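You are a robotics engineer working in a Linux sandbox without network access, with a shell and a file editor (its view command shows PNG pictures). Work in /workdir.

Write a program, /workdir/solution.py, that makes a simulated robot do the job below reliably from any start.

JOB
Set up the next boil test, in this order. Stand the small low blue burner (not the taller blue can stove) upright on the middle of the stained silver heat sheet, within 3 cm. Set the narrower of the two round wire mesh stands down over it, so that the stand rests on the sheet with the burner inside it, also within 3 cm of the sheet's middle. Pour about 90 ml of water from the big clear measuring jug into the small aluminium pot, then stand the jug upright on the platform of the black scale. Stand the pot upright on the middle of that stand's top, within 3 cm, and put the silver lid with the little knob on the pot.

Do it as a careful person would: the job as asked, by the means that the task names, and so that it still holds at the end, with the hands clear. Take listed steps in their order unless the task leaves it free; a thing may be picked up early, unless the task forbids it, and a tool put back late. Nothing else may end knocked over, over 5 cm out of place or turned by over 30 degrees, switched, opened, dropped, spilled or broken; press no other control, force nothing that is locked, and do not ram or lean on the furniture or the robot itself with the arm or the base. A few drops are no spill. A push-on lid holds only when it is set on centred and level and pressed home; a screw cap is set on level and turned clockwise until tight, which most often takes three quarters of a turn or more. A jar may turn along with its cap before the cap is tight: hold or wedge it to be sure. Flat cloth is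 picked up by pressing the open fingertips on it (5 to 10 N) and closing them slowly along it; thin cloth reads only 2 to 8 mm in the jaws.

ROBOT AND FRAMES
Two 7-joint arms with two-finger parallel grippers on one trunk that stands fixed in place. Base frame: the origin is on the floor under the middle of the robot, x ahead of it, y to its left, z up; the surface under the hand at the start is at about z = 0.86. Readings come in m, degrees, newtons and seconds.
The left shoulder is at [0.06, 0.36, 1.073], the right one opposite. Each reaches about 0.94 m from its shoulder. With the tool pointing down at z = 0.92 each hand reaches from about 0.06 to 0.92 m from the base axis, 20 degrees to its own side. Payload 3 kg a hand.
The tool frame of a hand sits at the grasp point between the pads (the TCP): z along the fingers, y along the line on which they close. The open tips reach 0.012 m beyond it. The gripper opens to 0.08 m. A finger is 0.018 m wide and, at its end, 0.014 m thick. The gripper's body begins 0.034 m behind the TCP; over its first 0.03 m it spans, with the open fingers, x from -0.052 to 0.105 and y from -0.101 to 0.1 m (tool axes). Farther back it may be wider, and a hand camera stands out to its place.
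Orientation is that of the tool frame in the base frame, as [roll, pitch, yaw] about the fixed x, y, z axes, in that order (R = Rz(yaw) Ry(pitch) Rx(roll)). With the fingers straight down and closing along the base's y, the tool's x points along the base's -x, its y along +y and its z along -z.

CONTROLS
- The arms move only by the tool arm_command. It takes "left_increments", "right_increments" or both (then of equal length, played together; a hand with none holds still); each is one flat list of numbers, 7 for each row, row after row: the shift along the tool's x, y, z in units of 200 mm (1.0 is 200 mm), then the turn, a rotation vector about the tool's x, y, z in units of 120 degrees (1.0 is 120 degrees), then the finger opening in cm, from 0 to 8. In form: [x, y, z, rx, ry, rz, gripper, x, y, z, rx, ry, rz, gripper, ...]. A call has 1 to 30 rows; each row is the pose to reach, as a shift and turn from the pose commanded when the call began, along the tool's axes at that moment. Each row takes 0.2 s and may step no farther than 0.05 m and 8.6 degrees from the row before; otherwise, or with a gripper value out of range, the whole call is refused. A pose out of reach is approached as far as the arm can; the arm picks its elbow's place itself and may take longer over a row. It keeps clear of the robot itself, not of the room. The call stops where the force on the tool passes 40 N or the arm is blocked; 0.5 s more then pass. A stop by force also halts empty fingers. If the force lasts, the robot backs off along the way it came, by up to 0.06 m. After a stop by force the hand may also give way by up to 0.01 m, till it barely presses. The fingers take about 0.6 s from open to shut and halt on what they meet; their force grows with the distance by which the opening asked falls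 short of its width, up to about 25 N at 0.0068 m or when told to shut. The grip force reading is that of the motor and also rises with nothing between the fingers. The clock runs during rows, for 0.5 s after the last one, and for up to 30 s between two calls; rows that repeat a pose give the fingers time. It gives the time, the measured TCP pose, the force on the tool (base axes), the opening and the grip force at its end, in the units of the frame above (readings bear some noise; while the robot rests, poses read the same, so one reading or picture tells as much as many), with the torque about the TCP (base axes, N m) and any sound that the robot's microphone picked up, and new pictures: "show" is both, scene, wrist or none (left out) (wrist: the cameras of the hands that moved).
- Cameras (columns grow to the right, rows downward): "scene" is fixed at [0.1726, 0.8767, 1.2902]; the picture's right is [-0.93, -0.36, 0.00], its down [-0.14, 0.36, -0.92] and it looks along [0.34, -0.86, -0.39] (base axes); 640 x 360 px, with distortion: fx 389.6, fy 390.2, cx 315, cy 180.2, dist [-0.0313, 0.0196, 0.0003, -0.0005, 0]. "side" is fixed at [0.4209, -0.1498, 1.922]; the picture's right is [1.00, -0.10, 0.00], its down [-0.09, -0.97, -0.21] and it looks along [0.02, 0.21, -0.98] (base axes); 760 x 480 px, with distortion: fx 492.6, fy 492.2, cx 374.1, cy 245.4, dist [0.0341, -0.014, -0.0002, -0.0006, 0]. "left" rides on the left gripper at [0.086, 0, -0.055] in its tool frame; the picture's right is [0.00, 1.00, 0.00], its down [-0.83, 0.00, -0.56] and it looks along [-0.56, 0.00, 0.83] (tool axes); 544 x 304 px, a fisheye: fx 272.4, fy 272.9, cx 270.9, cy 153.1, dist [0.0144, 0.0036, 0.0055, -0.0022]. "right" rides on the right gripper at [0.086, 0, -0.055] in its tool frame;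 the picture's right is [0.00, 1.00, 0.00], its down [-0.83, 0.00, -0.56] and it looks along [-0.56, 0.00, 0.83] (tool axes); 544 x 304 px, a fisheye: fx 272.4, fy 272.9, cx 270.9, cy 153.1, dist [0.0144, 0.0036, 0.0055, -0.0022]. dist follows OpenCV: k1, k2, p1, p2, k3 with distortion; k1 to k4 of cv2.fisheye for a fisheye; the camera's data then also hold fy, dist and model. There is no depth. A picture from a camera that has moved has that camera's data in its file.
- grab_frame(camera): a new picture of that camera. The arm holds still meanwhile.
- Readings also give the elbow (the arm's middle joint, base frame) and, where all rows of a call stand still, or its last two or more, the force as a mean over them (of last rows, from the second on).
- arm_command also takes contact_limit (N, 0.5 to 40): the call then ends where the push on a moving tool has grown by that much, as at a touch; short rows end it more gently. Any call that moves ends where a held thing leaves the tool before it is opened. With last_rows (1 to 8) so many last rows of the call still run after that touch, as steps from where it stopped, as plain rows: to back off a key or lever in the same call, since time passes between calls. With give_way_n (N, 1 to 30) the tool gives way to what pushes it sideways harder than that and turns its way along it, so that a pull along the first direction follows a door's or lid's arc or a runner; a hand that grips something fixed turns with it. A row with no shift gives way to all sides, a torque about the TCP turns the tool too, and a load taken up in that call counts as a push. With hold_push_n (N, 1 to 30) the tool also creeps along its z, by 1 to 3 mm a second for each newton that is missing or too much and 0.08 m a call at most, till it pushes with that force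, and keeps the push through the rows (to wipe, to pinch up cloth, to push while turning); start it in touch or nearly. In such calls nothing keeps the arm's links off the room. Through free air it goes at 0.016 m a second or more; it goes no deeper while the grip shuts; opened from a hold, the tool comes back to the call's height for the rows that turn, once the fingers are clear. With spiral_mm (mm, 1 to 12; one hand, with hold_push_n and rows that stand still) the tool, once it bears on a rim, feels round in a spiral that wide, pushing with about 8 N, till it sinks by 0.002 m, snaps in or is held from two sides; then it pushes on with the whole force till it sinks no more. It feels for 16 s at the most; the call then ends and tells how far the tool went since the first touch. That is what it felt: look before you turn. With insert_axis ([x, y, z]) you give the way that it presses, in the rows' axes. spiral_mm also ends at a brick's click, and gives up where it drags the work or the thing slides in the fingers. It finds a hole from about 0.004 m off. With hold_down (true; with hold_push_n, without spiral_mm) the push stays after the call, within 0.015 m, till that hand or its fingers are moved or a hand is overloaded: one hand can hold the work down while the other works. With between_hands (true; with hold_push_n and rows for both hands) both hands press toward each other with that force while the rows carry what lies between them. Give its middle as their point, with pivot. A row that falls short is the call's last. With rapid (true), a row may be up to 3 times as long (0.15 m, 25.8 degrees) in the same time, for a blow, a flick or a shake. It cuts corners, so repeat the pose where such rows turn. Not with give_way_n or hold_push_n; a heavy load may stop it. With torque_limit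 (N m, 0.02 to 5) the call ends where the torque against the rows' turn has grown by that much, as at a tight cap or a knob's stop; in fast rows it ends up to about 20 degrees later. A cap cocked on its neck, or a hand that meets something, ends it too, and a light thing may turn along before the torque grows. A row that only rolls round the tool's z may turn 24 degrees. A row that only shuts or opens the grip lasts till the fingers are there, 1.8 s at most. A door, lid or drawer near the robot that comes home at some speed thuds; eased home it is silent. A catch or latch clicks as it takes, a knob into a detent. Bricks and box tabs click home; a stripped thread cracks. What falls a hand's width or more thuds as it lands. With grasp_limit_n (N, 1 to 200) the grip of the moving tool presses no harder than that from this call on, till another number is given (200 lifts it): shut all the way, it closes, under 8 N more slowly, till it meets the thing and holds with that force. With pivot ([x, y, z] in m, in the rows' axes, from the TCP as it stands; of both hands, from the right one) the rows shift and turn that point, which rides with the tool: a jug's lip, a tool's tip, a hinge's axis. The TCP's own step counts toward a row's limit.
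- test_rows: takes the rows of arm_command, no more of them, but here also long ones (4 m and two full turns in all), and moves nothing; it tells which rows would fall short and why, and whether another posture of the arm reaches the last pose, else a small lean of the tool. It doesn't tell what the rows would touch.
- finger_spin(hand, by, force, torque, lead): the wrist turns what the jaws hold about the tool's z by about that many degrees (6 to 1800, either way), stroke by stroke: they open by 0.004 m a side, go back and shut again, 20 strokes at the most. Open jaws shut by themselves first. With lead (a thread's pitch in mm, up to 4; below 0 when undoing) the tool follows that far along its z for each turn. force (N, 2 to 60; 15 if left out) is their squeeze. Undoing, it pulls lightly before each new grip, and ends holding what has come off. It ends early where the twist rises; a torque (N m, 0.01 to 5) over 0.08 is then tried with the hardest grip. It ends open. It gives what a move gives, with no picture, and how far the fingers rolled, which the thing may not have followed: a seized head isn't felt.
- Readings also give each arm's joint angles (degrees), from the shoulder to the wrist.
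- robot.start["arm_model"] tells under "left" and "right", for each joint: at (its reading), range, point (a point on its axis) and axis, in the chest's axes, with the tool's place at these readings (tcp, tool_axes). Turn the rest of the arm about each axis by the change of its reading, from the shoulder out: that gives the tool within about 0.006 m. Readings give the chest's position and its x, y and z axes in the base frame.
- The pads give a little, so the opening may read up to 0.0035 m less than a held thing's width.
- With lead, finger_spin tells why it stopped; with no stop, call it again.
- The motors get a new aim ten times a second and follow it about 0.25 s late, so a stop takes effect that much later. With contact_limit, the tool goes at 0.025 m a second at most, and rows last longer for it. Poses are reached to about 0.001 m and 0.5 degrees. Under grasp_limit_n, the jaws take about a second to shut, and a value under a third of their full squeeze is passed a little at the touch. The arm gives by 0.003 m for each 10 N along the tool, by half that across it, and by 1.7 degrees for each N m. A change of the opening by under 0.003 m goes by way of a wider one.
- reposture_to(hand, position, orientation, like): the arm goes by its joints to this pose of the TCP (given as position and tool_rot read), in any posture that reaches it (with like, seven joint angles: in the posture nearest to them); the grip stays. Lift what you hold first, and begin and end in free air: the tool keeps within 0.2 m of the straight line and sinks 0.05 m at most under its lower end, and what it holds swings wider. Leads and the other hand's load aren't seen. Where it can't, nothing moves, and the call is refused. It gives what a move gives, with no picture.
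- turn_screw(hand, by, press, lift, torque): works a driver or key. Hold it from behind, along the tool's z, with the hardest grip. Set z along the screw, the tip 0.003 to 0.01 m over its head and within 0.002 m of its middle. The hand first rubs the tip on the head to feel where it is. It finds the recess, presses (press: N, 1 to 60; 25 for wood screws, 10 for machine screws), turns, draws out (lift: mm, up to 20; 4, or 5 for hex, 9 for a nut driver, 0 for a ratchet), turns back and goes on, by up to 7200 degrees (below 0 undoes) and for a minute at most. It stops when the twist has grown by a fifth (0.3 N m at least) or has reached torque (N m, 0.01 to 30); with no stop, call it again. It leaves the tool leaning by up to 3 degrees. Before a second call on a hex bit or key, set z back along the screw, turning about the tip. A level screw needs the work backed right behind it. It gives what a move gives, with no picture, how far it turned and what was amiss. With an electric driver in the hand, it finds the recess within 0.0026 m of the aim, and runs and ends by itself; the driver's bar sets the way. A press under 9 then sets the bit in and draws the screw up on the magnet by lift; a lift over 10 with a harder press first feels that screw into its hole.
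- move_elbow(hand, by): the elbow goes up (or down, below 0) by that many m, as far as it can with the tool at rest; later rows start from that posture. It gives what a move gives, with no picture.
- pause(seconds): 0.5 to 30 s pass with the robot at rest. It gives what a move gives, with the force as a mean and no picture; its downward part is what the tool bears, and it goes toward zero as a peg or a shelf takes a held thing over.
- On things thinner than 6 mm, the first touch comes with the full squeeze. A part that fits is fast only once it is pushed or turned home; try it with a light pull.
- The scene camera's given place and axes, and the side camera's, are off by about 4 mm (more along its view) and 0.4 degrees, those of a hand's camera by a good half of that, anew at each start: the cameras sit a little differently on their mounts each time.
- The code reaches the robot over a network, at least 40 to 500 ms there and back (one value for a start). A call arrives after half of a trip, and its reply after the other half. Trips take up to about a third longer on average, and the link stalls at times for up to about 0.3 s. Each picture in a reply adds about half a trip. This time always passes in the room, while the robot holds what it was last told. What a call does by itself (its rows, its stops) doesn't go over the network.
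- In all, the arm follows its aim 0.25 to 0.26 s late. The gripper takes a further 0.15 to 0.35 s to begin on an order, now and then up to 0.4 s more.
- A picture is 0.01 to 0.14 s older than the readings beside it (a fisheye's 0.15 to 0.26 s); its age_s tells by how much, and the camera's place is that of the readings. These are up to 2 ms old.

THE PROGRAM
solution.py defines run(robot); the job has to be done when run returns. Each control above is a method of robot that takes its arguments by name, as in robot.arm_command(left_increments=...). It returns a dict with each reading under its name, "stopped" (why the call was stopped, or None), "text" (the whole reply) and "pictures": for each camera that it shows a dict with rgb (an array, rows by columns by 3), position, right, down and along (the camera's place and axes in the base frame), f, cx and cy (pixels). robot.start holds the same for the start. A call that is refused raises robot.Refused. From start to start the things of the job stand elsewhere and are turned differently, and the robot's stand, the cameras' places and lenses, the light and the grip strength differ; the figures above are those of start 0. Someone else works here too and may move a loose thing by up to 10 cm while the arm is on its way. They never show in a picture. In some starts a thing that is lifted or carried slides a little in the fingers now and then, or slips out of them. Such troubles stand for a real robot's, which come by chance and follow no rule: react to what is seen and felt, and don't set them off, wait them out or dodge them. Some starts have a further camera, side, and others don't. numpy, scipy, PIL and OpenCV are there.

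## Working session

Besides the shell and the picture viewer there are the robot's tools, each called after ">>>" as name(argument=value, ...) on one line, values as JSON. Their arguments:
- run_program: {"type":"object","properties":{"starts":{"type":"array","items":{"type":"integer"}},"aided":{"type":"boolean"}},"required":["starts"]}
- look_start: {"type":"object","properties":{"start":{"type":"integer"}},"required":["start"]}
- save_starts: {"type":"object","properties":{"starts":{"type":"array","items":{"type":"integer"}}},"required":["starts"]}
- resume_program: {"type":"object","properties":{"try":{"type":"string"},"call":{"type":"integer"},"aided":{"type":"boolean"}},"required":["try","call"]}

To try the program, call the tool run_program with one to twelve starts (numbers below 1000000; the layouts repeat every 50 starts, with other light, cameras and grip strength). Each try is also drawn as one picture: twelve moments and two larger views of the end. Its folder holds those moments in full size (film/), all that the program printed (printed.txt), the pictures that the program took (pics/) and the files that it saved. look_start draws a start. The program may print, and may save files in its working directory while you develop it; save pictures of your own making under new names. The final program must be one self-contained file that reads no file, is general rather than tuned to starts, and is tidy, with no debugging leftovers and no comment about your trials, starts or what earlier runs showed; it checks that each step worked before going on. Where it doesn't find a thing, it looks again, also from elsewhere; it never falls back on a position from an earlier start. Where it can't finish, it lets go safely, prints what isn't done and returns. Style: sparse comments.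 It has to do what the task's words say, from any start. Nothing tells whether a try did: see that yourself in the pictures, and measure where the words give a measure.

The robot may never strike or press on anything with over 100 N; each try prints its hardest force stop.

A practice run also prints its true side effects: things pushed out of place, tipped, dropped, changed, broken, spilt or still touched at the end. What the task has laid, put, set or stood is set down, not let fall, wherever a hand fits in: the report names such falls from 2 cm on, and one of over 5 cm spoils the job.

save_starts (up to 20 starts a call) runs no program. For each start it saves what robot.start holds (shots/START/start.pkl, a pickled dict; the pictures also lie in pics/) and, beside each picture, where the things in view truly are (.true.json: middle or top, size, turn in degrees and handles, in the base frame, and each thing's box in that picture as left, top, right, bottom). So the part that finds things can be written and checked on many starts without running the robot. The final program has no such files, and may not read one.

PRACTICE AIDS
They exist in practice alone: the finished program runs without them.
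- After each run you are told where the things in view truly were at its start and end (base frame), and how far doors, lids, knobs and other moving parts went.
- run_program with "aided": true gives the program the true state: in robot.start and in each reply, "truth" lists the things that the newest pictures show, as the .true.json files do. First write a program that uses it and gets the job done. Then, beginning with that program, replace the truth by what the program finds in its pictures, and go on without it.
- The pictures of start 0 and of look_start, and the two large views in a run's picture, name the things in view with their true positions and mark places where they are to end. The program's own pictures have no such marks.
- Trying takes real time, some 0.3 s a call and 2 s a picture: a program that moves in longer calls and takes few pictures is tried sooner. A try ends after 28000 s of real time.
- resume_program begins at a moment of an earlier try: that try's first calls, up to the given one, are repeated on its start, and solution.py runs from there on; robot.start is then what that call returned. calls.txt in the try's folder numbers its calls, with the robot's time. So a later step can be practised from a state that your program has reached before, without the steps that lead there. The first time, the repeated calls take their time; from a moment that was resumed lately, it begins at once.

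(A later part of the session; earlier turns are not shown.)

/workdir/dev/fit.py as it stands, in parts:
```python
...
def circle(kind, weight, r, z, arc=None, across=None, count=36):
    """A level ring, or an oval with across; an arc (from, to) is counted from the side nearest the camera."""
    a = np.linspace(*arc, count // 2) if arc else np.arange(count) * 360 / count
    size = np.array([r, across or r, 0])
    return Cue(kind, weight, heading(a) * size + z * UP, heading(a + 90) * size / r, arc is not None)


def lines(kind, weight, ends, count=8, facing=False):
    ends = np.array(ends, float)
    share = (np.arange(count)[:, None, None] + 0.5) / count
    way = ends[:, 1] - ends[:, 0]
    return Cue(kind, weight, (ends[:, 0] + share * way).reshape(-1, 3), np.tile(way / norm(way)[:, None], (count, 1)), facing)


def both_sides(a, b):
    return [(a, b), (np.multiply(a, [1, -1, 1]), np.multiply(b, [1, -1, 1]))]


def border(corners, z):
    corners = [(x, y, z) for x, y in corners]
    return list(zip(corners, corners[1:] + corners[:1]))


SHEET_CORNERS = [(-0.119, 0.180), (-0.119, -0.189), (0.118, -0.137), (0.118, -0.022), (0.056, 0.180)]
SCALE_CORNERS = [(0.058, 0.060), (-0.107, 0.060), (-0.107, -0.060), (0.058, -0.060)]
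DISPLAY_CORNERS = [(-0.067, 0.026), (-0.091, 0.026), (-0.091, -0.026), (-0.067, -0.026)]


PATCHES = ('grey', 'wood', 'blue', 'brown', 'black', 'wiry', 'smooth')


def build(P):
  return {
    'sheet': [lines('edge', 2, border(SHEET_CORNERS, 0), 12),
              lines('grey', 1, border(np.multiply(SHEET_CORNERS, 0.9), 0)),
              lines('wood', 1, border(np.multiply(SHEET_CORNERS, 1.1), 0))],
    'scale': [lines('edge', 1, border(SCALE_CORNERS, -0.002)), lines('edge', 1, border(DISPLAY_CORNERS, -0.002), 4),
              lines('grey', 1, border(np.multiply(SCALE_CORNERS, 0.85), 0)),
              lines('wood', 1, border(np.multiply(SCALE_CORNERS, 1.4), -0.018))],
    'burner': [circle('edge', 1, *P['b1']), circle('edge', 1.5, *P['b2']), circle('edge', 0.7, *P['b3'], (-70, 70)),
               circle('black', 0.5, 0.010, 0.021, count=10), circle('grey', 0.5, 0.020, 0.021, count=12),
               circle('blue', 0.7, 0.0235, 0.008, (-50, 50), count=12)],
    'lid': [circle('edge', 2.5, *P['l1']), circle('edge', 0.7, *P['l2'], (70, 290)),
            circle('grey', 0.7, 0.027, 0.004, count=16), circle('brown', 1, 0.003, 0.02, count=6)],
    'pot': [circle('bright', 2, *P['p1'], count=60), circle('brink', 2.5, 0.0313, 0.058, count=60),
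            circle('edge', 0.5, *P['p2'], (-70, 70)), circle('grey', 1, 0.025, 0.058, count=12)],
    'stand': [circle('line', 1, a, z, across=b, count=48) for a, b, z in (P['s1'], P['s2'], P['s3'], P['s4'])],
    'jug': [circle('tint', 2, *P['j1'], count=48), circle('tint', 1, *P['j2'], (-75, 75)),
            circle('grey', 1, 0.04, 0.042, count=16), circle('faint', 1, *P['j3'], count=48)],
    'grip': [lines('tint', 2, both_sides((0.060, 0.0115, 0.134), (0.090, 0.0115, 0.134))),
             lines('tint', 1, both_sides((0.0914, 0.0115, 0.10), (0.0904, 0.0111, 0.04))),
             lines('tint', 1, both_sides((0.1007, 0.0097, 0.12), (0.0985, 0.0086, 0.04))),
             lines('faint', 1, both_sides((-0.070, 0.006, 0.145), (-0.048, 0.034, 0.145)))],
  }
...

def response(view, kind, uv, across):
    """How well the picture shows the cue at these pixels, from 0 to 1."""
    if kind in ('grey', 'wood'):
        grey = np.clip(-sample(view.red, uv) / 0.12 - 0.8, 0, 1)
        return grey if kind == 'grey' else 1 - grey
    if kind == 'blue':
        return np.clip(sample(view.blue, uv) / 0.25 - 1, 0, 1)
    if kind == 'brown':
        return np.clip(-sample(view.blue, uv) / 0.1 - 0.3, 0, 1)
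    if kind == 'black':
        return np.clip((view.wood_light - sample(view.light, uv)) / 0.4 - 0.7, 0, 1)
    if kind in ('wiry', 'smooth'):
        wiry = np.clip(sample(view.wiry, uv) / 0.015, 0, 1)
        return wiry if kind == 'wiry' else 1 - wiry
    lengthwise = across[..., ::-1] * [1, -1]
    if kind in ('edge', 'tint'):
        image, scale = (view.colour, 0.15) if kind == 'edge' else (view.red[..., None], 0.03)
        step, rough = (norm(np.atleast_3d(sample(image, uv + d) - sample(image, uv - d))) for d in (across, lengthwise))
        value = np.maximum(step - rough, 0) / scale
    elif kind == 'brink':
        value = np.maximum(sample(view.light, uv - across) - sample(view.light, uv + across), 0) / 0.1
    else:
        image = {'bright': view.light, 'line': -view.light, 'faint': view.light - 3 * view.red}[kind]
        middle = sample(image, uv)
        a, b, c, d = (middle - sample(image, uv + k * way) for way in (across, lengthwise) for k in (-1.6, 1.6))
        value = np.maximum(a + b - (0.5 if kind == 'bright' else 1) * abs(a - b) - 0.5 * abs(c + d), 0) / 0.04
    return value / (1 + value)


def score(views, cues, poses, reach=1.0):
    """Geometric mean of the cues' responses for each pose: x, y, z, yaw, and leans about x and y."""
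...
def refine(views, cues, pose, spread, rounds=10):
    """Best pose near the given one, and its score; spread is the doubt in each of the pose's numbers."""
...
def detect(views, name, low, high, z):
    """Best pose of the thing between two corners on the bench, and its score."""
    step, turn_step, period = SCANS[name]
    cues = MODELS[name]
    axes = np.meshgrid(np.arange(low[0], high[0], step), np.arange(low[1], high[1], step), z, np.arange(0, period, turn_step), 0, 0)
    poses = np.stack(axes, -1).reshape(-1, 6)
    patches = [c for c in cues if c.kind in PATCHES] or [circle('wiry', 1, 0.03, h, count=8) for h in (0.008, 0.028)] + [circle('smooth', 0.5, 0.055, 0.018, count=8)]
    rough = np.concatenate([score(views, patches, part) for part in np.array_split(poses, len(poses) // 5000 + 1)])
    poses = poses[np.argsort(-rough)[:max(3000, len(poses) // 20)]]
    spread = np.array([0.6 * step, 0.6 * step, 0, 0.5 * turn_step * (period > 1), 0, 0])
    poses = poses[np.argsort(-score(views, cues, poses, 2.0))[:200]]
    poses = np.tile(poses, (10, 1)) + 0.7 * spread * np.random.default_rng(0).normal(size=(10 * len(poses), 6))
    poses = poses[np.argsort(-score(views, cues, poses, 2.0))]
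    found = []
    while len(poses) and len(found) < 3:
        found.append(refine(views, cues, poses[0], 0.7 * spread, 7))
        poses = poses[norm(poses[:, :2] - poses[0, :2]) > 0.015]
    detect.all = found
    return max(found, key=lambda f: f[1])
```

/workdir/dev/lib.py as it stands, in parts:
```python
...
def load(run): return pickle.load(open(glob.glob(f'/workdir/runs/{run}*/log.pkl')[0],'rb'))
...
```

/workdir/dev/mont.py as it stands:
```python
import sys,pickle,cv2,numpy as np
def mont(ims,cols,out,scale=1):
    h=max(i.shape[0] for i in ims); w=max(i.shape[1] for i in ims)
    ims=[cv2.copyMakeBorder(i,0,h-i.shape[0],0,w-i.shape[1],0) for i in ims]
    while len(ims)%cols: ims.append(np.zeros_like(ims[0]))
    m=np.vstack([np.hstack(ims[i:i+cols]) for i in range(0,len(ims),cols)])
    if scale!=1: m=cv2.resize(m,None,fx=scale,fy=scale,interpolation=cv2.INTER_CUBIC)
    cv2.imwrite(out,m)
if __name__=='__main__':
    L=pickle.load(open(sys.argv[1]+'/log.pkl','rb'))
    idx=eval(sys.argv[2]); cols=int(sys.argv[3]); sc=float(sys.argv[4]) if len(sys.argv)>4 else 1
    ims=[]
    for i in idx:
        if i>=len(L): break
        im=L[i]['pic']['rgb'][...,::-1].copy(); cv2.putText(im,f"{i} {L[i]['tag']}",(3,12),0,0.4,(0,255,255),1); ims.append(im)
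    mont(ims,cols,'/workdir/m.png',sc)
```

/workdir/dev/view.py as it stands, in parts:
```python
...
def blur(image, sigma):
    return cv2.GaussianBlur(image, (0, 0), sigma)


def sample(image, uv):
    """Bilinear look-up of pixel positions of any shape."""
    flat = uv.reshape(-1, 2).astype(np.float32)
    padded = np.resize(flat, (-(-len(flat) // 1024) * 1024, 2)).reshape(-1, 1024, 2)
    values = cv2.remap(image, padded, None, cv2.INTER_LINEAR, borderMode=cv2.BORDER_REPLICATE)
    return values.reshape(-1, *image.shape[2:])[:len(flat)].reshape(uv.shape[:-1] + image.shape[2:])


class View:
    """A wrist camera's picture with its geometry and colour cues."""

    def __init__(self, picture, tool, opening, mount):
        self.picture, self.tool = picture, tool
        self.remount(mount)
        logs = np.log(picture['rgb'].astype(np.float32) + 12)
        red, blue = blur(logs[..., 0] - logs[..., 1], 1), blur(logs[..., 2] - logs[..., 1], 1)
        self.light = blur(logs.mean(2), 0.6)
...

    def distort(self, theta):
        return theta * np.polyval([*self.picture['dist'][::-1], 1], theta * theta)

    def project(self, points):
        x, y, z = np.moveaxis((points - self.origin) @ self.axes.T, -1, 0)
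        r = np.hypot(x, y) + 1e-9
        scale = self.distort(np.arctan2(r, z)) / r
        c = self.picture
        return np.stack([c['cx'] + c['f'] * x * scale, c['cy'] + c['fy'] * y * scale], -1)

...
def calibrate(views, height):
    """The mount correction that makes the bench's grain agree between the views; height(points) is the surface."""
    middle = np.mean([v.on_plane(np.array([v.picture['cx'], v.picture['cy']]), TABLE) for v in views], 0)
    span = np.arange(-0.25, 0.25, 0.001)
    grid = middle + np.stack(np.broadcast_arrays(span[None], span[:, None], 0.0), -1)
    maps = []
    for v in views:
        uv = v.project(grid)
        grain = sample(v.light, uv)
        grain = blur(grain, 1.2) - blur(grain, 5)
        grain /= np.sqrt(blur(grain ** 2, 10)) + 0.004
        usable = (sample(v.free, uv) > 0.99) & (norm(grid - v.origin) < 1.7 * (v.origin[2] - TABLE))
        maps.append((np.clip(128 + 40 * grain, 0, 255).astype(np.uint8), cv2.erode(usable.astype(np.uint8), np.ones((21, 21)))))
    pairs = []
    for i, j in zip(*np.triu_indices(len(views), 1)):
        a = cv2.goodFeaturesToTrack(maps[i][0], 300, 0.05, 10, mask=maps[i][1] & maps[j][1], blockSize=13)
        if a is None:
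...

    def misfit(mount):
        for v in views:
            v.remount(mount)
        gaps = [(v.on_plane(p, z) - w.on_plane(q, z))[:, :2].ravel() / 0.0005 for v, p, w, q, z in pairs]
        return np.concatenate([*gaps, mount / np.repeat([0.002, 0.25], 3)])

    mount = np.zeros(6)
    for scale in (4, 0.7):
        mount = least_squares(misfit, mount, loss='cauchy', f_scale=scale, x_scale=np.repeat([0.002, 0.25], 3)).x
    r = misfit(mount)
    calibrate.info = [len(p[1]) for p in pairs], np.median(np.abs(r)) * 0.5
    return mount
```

View /workdir/m.png

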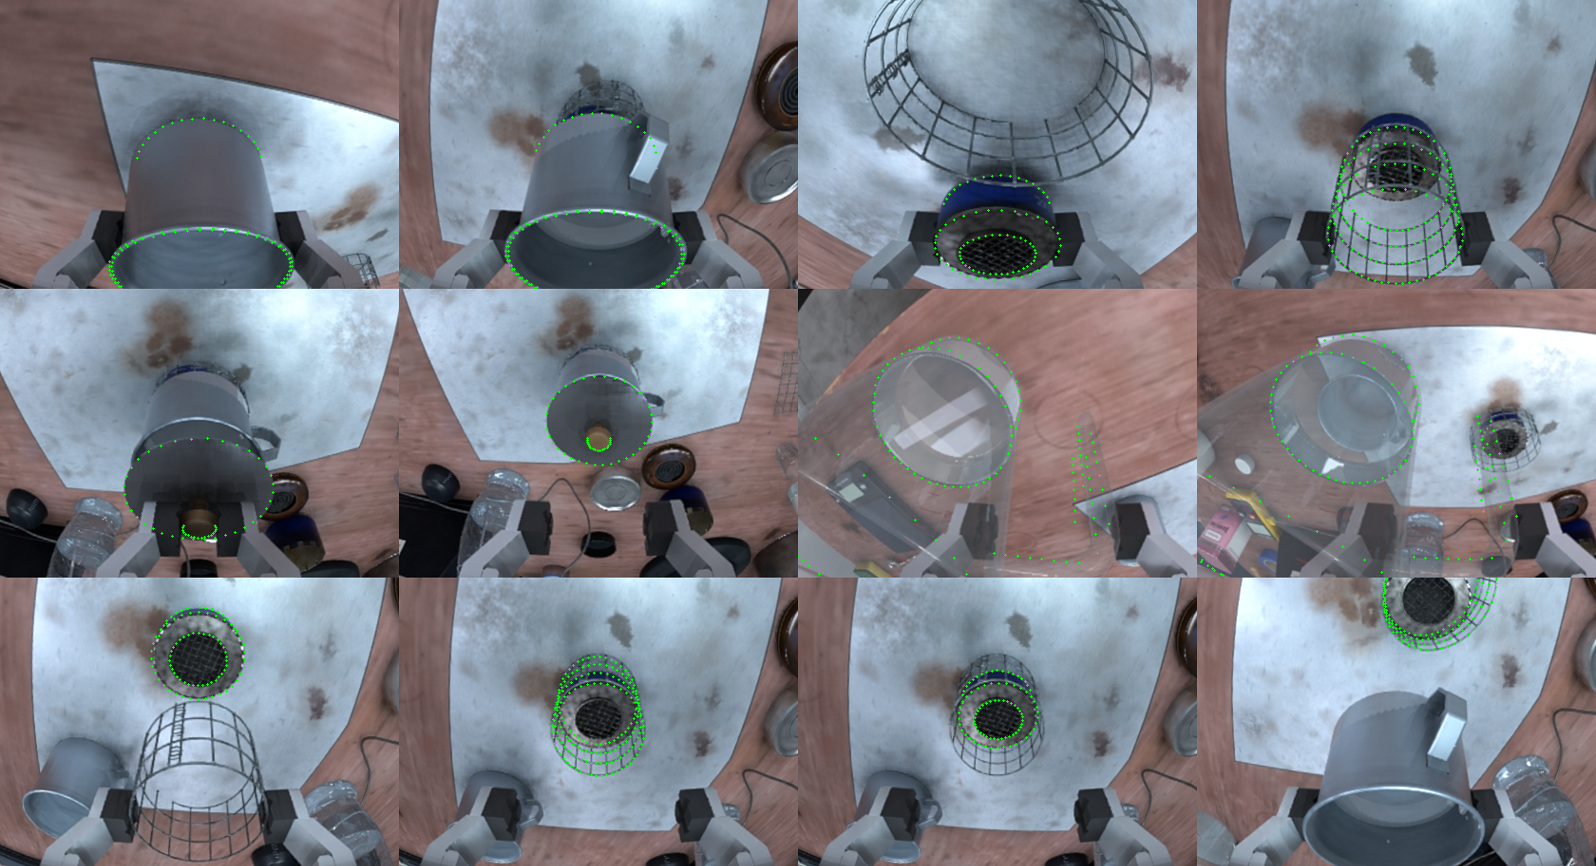

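```bash
cd /workdir/dev; mkdir -p old; cp core.py view.py fit.py job.py aid.py lib.py old/
cat > core.py <<'E'
"""Sets up the boil test: burner, mesh stand, 90 ml of water, jug on the scale, pot and lid."""
from copy import copy
from dataclasses import dataclass, field, replace

import cv2
import numpy as np
from scipy.optimize import least_squares
from scipy.spatial.transform import Rotation

TABLE = 0.86
SHEET = TABLE + 0.002
PLATFORM = TABLE + 0.018
UP = np.array([0.0, 0.0, 1.0])
SHOULDERS = {'left': np.array([0.06, 0.36]), 'right': np.array([0.06, -0.36])}


class Again(Exception):
    """A step did not go as planned and has to be thought over."""


class Trouble(Exception):
    """The job cannot go on."""


# Geometry

def norm(v):
    return np.linalg.norm(v, axis=-1)


def apart(a, b):
    return norm(a[..., :2] - b[..., :2])


def heading(degrees):
    a = np.radians(degrees)
    return np.stack([np.cos(a), np.sin(a), 0 * a], -1)


def azimuth(v):
    return np.degrees(np.arctan2(v[1], v[0]))


def wrap(degrees, period=360):
    return (degrees + period / 2) % period - period / 2


def turn(axis, degrees):
    return Rotation.from_rotvec(np.asarray(axis, float) * degrees, degrees=True).as_matrix()


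def angle(R, S):
    return np.degrees(Rotation.from_matrix(R.T @ S).magnitude())


def down(yaw, pitch=0):
    """Tool axes with the fingers down, swung toward the heading yaw by pitch."""
    return turn(UP, yaw) @ turn([0, 1, 0], -pitch) @ np.diag([-1.0, 1.0, -1.0])


def at(point, z):
    return np.array([point[0], point[1], z])


def ring(r, z, count=24):
    return r * heading(np.arange(count) * 360 / count) + z * UP


# Upright cylinders that cover each thing: (distance from its axis along its heading, radius, height)
COLUMNS = {
    'burner': [(0, 0.025, 0.022)],
    'lid': [(0, 0.034, 0.021)],
    'pot': [(0, 0.034, 0.059), (0.042, 0.009, 0.050)],
    'stand': [(-0.0075, 0.028, 0.037), (0.0075, 0.028, 0.037)],
    'jug': [(0, 0.060, 0.145), (0.085, 0.020, 0.145), (-0.060, 0.014, 0.145)],
    'scale': [(0, 0.085, 0.0), (-0.047, 0.085, 0.0)],
}


@dataclass
class Thing:
    name: str
    base: np.ndarray
    yaw: float = 0.0
    lean: np.ndarray = field(default_factory=lambda: np.zeros(2))

    @property
    def pose(self):
        return np.array([*self.base, self.yaw, *self.lean])

    @property
    def axes(self):
        return turn([*self.lean, 0], 1) @ turn(UP, self.yaw)

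    @property
    def top(self):
        return self.base + COLUMNS[self.name][0][2] * UP

    def columns(self):
        return [(self.base + out * heading(self.yaw), r, h) for out, r, h in COLUMNS[self.name]]

    def outline(self):
        local = [[out, 0, 0] + ring(r, z) for out, r, h in COLUMNS[self.name] for z in (0, h)]
        return self.base + np.concatenate(local) @ self.axes.T


def posed(name, pose):
    return Thing(name, pose[:3], pose[3], pose[4:])


def hand_points(opening):
    """Points on the fingers, body, camera and wrist in the tool frame."""
    half = opening / 2
    finger = [(half, 0.012), (half + 0.014, 0.012), (half + 0.024, -0.015)]
    points = [(x, s * y, z) for x in (-0.009, 0.009) for s in (-1, 1) for y, z in finger]
    points += [(x, y, -0.034) for x in (-0.024, 0.024) for y in np.linspace(-0.102, 0.102, 9)]
    points += [(x, y, -0.045) for x in (-0.053, 0.07, 0.11) for y in (-0.018, 0.018)]
    return np.concatenate([points, ring(0.06, -0.09, 8)])


def clearance(points, things, margin=0.0):
    """Least gap between points (last two axes) and things that are widened by margin."""
    gap = np.ones(points.shape[:-2])
    for thing in things:
        for foot, r, h in thing.columns():
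            each = np.maximum(apart(points, foot) - r - margin, points[..., 2] - foot[2] - h)
            gap = np.minimum(gap, each.min(-1))
    return gap


def headroom(points, things, gap, margin=0.0):
    """How far points (last two axes) have to rise to pass over the things by gap."""
    rise = np.full(points.shape[:-2], -1.0)
    for thing in things:
        for foot, r, h in thing.columns():
            each = np.where(apart(points, foot) < r + gap + margin, foot[2] + h + gap - points[..., 2], -1)
            rise = np.maximum(rise, each.max(-1))
    return rise


# The arms

@dataclass
class Load:
    """A held thing: its base and axes in the tool frame."""
    name: str
    offset: np.ndarray
    axes: np.ndarray


class Arm:
    """One arm, moved by poses in the base frame."""

    def __init__(self, robot, side):
        self.robot, self.side = robot, side
        self.reading = robot.start
        self.opening = 0.08
        self.load = None
        self.p, self.R = self.measured()
        self.yaw = self.reachable_yaw(azimuth(-self.R[:, 0]), self.p)

    def read(self, name):
        return np.array(self.reading[f'{self.side}_{name}'])

    def measured(self):
        return self.read('position'), Rotation.from_euler('xyz', self.read('tool_rot'), degrees=True).as_matrix()

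    def bearing(self, point):
        return azimuth(point[:2] - SHOULDERS[self.side])

    def wrist_angle(self, yaw, point):
        """Last joint's angle from the middle of its range, with the fingers down."""
        return (yaw - self.bearing(point)) * (1 if self.side == 'left' else -1) + 45

    def reachable_yaw(self, yaw, point):
        return min((wrap(yaw) + k for k in (-360, 0, 360)), key=lambda a: abs(self.wrist_angle(a, point)))

    def take(self, thing):
        here, axes = self.measured()
        self.load = Load(thing.name, axes.T @ (thing.base - here), axes.T @ thing.axes)

    def carried(self):
        here, axes = self.measured()
        own = axes @ self.load.axes
        lean = np.degrees(np.arcsin([-own[1, 2], own[0, 2]]))
        return Thing(self.load.name, here + axes @ self.load.offset, azimuth(own[:, 0]), lean)

    def level(self, yaw):
        """Tool axes at this yaw that hold the load upright."""
        up = down(yaw) @ self.load.axes[:, 2]
        return Rotation.align_vectors([UP], [up])[0].as_matrix() @ down(yaw)

    def rows(self, poses):
        rows = []
        for p, R in poses:
            spin = Rotation.from_matrix(self.R.T @ R).as_rotvec(degrees=True)
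            rows += [*(self.R.T @ (p - self.p) / 0.2), *(spin / 120), 100 * self.opening]
        return {f'{self.side}_increments': [float(v) for v in rows]}

    def follow(self, poses, **options):
        """Runs through the poses and returns why it stopped short, or None."""
        for first in range(0, len(poses), 30):
            part = poses[first:first + 30]
            self.reading = self.robot.arm_command(**self.rows(part), **options)
            self.p, self.R = part[-1]
            here, axes = self.measured()
            stopped = self.reading['stopped']
            if not stopped and (norm(here - self.p) > 0.012 or angle(axes, self.R) > 4):
                stopped = 'fell short'
            if stopped:
                self.p, self.R = here, axes
                return stopped
        return None

    def attempt(self, p=None, R=None, yaw=None, step=0.035, swing=7.0, **options):
        """Straight move that eases in and out; with yaw, the wrist turns to it the way that its range allows."""
        p = self.p if p is None else np.asarray(p, float)
        spin = 0.0 if yaw is None else yaw - self.yaw
        if R is None:
            R = self.R if yaw is None else down(yaw)
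        rest = Rotation.from_matrix(self.R.T @ turn(UP, -spin) @ R).as_rotvec(degrees=True)
        rows = max(norm(p - self.p) / step, (abs(spin) + norm(rest)) / swing)
        count = np.arange(1, int(rows) + 4)
        speed = np.minimum(1, np.minimum(count, count[::-1]) / 3)
        while speed.sum() < rows:
            speed = np.insert(speed, len(speed) // 2, 1.0)
        shares = np.cumsum(speed) / speed.sum()
        poses = [(self.p + (p - self.p) * s, turn(UP, spin * s) @ self.R @ turn(rest, s)) for s in shares]
        stopped = self.follow(poses, **options)
        if stopped:
            spin *= shares[np.argmin([angle(S, self.R) + 1e3 * norm(q - self.p) for q, S in poses])]
        self.yaw += spin
        return stopped

    def move(self, *args, **options):
        stopped = self.attempt(*args, **options)
        if stopped:
            raise Again(f'the {self.side} arm stopped: {stopped}')

    def settle(self, p, R=None, yaw=None):
        """Creeps to the pose until the measured one agrees."""
        R = self.R if R is None else R
        self.move(p, R, yaw, step=0.01, swing=4)
        for _ in range(3):
            here, axes = self.measured()
            if norm(here - p) < 0.0004 and angle(axes, R) < 0.4:
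                break
            self.move(self.p + 0.8 * (p - here), R @ axes.T @ self.R, step=0.01)

    def fingers(self, opening, force=200):
        self.opening = opening
        self.follow([(self.p, self.R)] * 6, grasp_limit_n=force)

    def pause(self, seconds):
        self.reading = self.robot.pause(seconds=seconds)

    def weigh(self, seconds):
        self.pause(seconds)
        return -self.read('mean force')[2]
E
python3 - <<'E'
s=open('view.py').read()
a=s.index('class View:'); b=s.index('    def distort(')
s=s[:a]+'''def tones(picture):
    """Brightness, redness and blueness, on a log scale."""
    logs = np.log(picture['rgb'].astype(np.float32) + 12)
    return blur(logs.mean(2), 0.6), blur(logs[..., 0] - logs[..., 1], 1), blur(logs[..., 2] - logs[..., 1], 1)


class Camera:
    """What is learnt about a wrist camera: the bench's colour in it and its mount's shift (m) and turn (degrees)."""

    def __init__(self, picture):
        light, red, blue = tones(picture)
        wood = red > np.percentile(red, 80)
        self.wood = [np.median(tone[wood]) for tone in (light, red, blue)]
        self.mount = np.zeros(6)


class View:
    """A wrist camera's picture with its geometry and colour cues."""

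    def __init__(self, picture, camera, tool, opening):
        self.picture, self.camera = picture, camera
        self.remount()
        self.light, self.red, self.blue = (tone - wood for tone, wood in zip(tones(picture), camera.wood))
        self.wiry = blur(np.minimum(cv2.morphologyEx(self.light, cv2.MORPH_BLACKHAT, np.ones((5, 5))), 0.06), 2)
        self.colour = np.dstack([self.light, 2 * self.red, 2 * self.blue])
        self.free = np.zeros_like(self.light)
        self.free[2:-2, 2:-2] = 1
        profile = ((-0.002, 0.013), (0.015, 0.013), (-0.002, -0.006), (0.026, -0.018), (0.012, -0.034), (0.03, -0.034))
        for side in (-1, 1):
            finger = np.array([(x, side * (opening / 2 + y), z) for x in (-0.011, 0.011) for y, z in profile])
            self.free = self.without(tool[0] + finger @ tool[1].T).free

    def without(self, points):
        """The same view, blind to what the points enclose."""
        view = copy(self)
        view.free = self.free.copy()
        cv2.fillConvexPoly(view.free, cv2.convexHull(self.project(points).astype(np.int32)), 0)
        return view

    def shows(self, points):
        return sample(self.free, self.project(points)).mean(-1)

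    def remount(self):
        axes = np.array([self.picture[k] for k in ('right', 'down', 'along')])
        self.origin = self.picture['position'] + self.camera.mount[:3] @ axes
        self.axes = turn(self.camera.mount[3:], 1) @ axes

'''+s[b:]
s=s.replace('''    """The mount correction that makes the bench's grain agree between the views; height(points) is the surface."""''','''    """Corrects the camera's mount so that the bench's grain agrees between its views; height gives the surface."""''')
s=s.replace('''        for v in views:
            v.remount(mount)
''','''        views[0].camera.mount = mount
        for v in views:
            v.remount()
''')
s=s.replace('''    r = misfit(mount)
    calibrate.info = [len(p[1]) for p in pairs], np.median(np.abs(r)) * 0.5
    return mount
''','''    misfit(mount)
''')
open('view.py','w').write(s)

s=open('fit.py').read()
a=s.index("def build(P):"); b=s.index("def response(")
s=s[:a].rstrip()+'''

MODELS = {
    'sheet': [lines('edge', 2, border(SHEET_CORNERS, 0), 12),
              lines('grey', 1, border(np.multiply(SHEET_CORNERS, 0.9), 0)),
              lines('wood', 1, border(np.multiply(SHEET_CORNERS, 1.1), 0))],
    'scale': [lines('edge', 1, border(SCALE_CORNERS, -0.002)), lines('edge', 1, border(DISPLAY_CORNERS, -0.002), 4),
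              lines('grey', 1, border(np.multiply(SCALE_CORNERS, 0.85), 0)),
              lines('wood', 1, border(np.multiply(SCALE_CORNERS, 1.4), -0.018))],
    'burner': [circle('edge', 1, 0.0247, 0.0195), circle('edge', 1.5, 0.0147, 0.022),
               circle('edge', 0.7, 0.0239, 0.001, (-70, 70)), circle('blue', 0.7, 0.0235, 0.008, (-50, 50), count=12),
               circle('black', 0.5, 0.010, 0.021, count=10), circle('grey', 0.5, 0.020, 0.021, count=12)],
    'lid': [circle('edge', 2.5, 0.0337, 0.0032), circle('edge', 0.7, 0.0068, 0.0193, (70, 290)),
            circle('grey', 0.7, 0.027, 0.004, count=16), circle('brown', 1, 0.003, 0.02, count=6)],
    'pot': [circle('bright', 2, 0.0322, 0.058, count=60), circle('brink', 2.5, 0.0313, 0.058, count=60),
            circle('edge', 0.5, 0.0321, 0.0003, (-70, 70)), circle('grey', 1, 0.025, 0.058, count=12)],
    'stand': [circle('line', 1, r, z, across=across, count=48) for r, across, z in (
        (0.0351, 0.0274, 0.0007), (0.0346, 0.027, 0.0123), (0.034, 0.0269, 0.024), (0.0335, 0.0267, 0.0357))],
    'jug': [circle('tint', 2, 0.0513, 0.0438, count=48), circle('tint', 1, 0.0505, 0.004, (-75, 75)),
            circle('grey', 1, 0.04, 0.042, count=16), circle('faint', 1, 0.0586, 0.145, count=48)],
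}
HANDLES = {
    'pot': [lines('edge', 1, both_sides((0.035, 0.0044, 0.0453), (0.0477, 0.0044, 0.0414))),
            lines('edge', 1, both_sides((0.0477, 0.0044, 0.0414), (0.0498, 0.0044, 0.0253))),
            lines('edge', 0.5, both_sides((0.0498, 0.0044, 0.0253), (0.035, 0.0044, 0.0189)))],
    'jug': [lines('tint', 2, both_sides((0.060, 0.0115, 0.134), (0.090, 0.0115, 0.134))),
            lines('tint', 1, both_sides((0.0914, 0.0115, 0.10), (0.0904, 0.0111, 0.04))),
            lines('tint', 1, both_sides((0.1007, 0.0097, 0.12), (0.0985, 0.0086, 0.04))),
            lines('faint', 1, both_sides((-0.070, 0.006, 0.145), (-0.048, 0.034, 0.145)))],
}
WIRE = [circle('wiry', 1, 0.03, 0.008, count=8), circle('wiry', 1, 0.03, 0.028, count=8),
        circle('smooth', 0.5, 0.055, 0.018, count=8)]


'''+s[b:]
s=s.replace("(-0.067, -0.026)]\n\n\nPATCHES","(-0.067, -0.026)]\nPATCHES")
s=s.replace("np.clip((view.wood_light - sample(view.light, uv)) / 0.4 - 0.7, 0, 1)","np.clip(-sample(view.light, uv) / 0.4 - 0.7, 0, 1)")
s=s.replace(" or [circle('wiry', 1, 0.03, h, count=8) for h in (0.008, 0.028)] + [circle('smooth', 0.5, 0.055, 0.018, count=8)]"," or WIRE")
s=s.replace("    detect.all = found\n","")
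open('fit.py','w').write(s)
E
sed -n 95,200p fit.py | head -5; python3 - <<'E'
import pickle
C=pickle.load(open('/workdir/runs/012_start1/calls.pkl','rb'))
import numpy as np
# residuals between commanded and measured
for k,kw,r in C[:400]:
    if k=='arm_command' and r['stopped']: print(r['stopped']); break
print([k for k in C[3][2].keys()])
E
```

```text
    else:
        image = {'bright': view.light, 'line': -view.light, 'faint': view.light - 3 * view.red}[kind]
        middle = sample(image, uv)
        a, b, c, d = (middle - sample(image, uv + k * way) for way in (across, lengthwise) for k in (-1.6, 1.6))
        value = np.maximum(a + b - (0.5 if kind == 'bright' else 1) * abs(a - b) - 0.5 * abs(c + d), 0) / 0.04
stopped in row 7 (left hand): the force on the tool changed by as much as was asked; the commanded pose now lies on the row's line, as far along as the tool got
['stopped', 'text', 'taken', 'truth']
```

```bash
cd /workdir/dev; cat > eyes.py <<'E'


# Finding things

SURE = {'sheet': 0.7, 'scale': 0.7, 'burner': 0.55, 'lid': 0.58, 'pot': 0.5, 'stand': 0.28, 'jug': 0.5}
BENCH = np.array([[0.15, -0.6], [0.92, 0.65]])


class Eyes:
    def __init__(self, robot):
        self.robot = robot
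        self.cameras = {}
        self.sheet = None

    def view(self, arm, picture=None):
        if picture is None:
            arm.pause(0.5)
            picture = self.robot.grab_frame(camera=arm.side)['pictures'][arm.side]
        if arm.side not in self.cameras:
            self.cameras[arm.side] = Camera(picture)
        return View(picture, self.cameras[arm.side], arm.measured(), arm.read('opening'))

    def inset(self, points):
        """How far the points lie inside the sheet's border."""
        corners = np.pad(SHEET_CORNERS, ((0, 0), (0, 1))) @ self.sheet.axes.T + self.sheet.base
        polygon = corners[:, :2].astype(np.float32)
        return np.array([cv2.pointPolygonTest(polygon, (float(p[0]), float(p[1])), True) for p in points])

    def surface(self, points):
        return np.where(self.inset(points) > 0, SHEET, TABLE)

    def fit(self, views, thing, spread):
        pose, sure = refine(views, MODELS[thing.name], thing.pose, spread)
        return posed(thing.name, pose), sure

    def confirm(self, views, thing):
        """The thing, if it is at about the place expected."""
        spin = {'stand': 6, 'sheet': 2, 'scale': 2}.get(thing.name, 0)
        seen, sure = self.fit(views, thing, [0.003, 0.003, 0, spin, 0, 0])
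        return self.orient(views, seen) if sure > SURE[thing.name] else None

    def seek(self, views, name, area=BENCH, yaw=0.0):
        """The thing, wherever it stands within the area."""
        z = {'sheet': SHEET, 'scale': PLATFORM}.get(name, TABLE + 0.001)
        pose = detect(views, name, *area, z)[0]
        if name in HANDLES:
            pose[3] = yaw
        if name not in ('sheet', 'scale') and self.sheet:
            pose[2] = self.surface([pose])[0]
        return self.confirm(views, posed(name, pose))

    def orient(self, views, thing):
        """Turns the thing to where its handle shows."""
        if thing.name not in HANDLES:
            return thing
        if thing.name == 'pot':
            views = [v.without(thing.base + ring(0.0345, 0.058)) for v in views]
        turns = np.arange(-180, 180, 1.0)
        poses = thing.pose + np.outer(turns, [0, 0, 0, 1, 0, 0])
        scores = score(views, HANDLES[thing.name], poses, 1.4)
        best = np.argmax(scores * np.where(abs(turns) < 20, 1.4, 1))
        return posed(thing.name, poses[best]) if scores[best] > 0.27 else thing

    def held(self, view, thing):
        """The thing as it hangs in the hand; it counts as leaning only if that fits clearly better."""
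        spin = 3 * (thing.name == 'stand')
        seen, sure = self.fit([view], thing, [0.002, 0.002, 0.003, spin, 0, 0])
        leaning, surer = self.fit([view], seen, [0.004, 0.004, 0.005, spin, 5, 5])
        if surer > 1.15 * sure:
            seen, sure = leaning, surer
        return seen if sure > 0.8 * SURE[thing.name] else None

    def bare(self, views, spots):
        """Which spots some view shows as empty wood."""
        poses = np.pad(spots, ((0, 0), (0, 3)))
        patch = Cue('wood', 1, np.concatenate([ring(r, 0, 16) for r in (0.015, 0.03, 0.045)]))
        return np.max([score([v], [patch], poses) for v in views], 0) > 0.93
E
cat > job.py <<'E'


# The job

@dataclass
class Grip:
    """Where the fingers take a thing, how wide it is there, and their opening and squeeze."""
    height: float
    width: float
    opening: float
    force: float
    out: float = 0.0

    def spot(self, thing):
        return thing.base + self.out * heading(thing.yaw) + self.height * UP


GRIPS = {
    'burner': Grip(0.017, 0.048, 0.072, 20),
    'stand': Grip(0.036, 0.055, 0.070, 10),
    'pot': Grip(0.042, 0.062, 0.080, 20),
    'lid': Grip(0.023, 0.014, 0.040, 15),
    'jug': Grip(0.116, 0.048, 0.072, 200, out=0.079),
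}
HOVER = 0.065
JUG_LIP = np.array([-0.0725, 0.0, 0.145])
JUG_SKIN = np.concatenate([[JUG_LIP], ring(0.018, 0), ring(0.035, 0),
                           *(ring(0.051 + 0.06 * z, z) for z in np.linspace(0, 0.145, 15))])
WATER = 90.0
ONSET = 59.5
ML_PER_DEGREE = 21.0


def aim(target, distance, yaw, pitch):
    """The hand's pose that has its camera look at the target."""
    camera = np.array([0.086, 0, -0.055]) + distance * np.array([-0.56, 0, 0.83])
    return target - down(yaw, pitch) @ camera, yaw, pitch


class Job:
    def __init__(self, robot):
        self.robot = robot
        self.left, self.right = Arm(robot, 'left'), Arm(robot, 'right')
        self.eyes = Eyes(robot)
        self.things, self.origins, self.missing = {}, {}, set()
        self.overview = []
        self.water, self.onset, self.full_weight = 0.0, ONSET, None
        self.poured = self.checked = False

    @property
    def middle(self):
        return self.eyes.sheet.base

    def others(self, *names):
        return [t for t in self.things.values() if t.name not in names]

    # Moving about

    def travel(self, arm, p, yaw, pitch=0, gap=0.015):
        """Goes to a pose; a load stays as low as the things on the way allow, an empty hand keeps well above them."""
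        points, step, margin = hand_points(arm.read('opening')), 0.035, 0.0
        if arm.load:
            here, axes = arm.measured()
            points, step = np.concatenate([points, (arm.carried().outline() - here) @ axes]), 0.02
        elif apart(p, arm.p) > 0.1:
            margin = 0.08
        shares = np.linspace(0, 1, 50)
        now = -np.degrees(np.arcsin(arm.R[2, 0]))
        sweep = np.array([points @ down(arm.yaw + (yaw - arm.yaw) * s, now + (pitch - now) * s).T
                          + arm.p + (p - arm.p) * s for s in shares])
        rise = headroom(sweep, self.others(), gap, margin)
        if rise.max() > 0:
            z = np.max(rise + arm.p[2] + (p[2] - arm.p[2]) * shares)
            if z > arm.p[2]:
                arm.move(at(arm.p, z), step=step)
            arm.move(at(p, max(z, p[2])), down(yaw, pitch), yaw, step=step)
            if z <= p[2]:
                return
        arm.move(p, down(yaw, pitch), yaw, step=step)

    def park(self, arm):
        p = np.array([0.36, 0.42 if arm is self.left else -0.42, 1.16])
        if norm(arm.p - p) > 0.02:
            self.travel(arm, p, 0)

    def use(self, arm, name=None):
        """Gets the other arm out of the way and frees the hands of all but the named thing."""
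        other = self.right if arm is self.left else self.left
        self.put_back(other)
        self.park(other)
        if arm.load and arm.load.name != name:
            self.put_back(arm)

    def room(self, name, spots, yaws, opening):
        """Rates the left hand's yaws at the grip spots by the room round it and its wrist's travel."""
        points = np.array([hand_points(opening) @ down(yaw).T for yaw in yaws])
        gaps = clearance(points + spots[:, None, None], self.others(name))
        wrist = abs(self.left.wrist_angle(yaws, spots.T[..., None]))
        return np.where(wrist < 150, np.minimum(gaps, 0.02) - 2e-5 * wrist, -1)
E
echo
```

```text
(no output)
```

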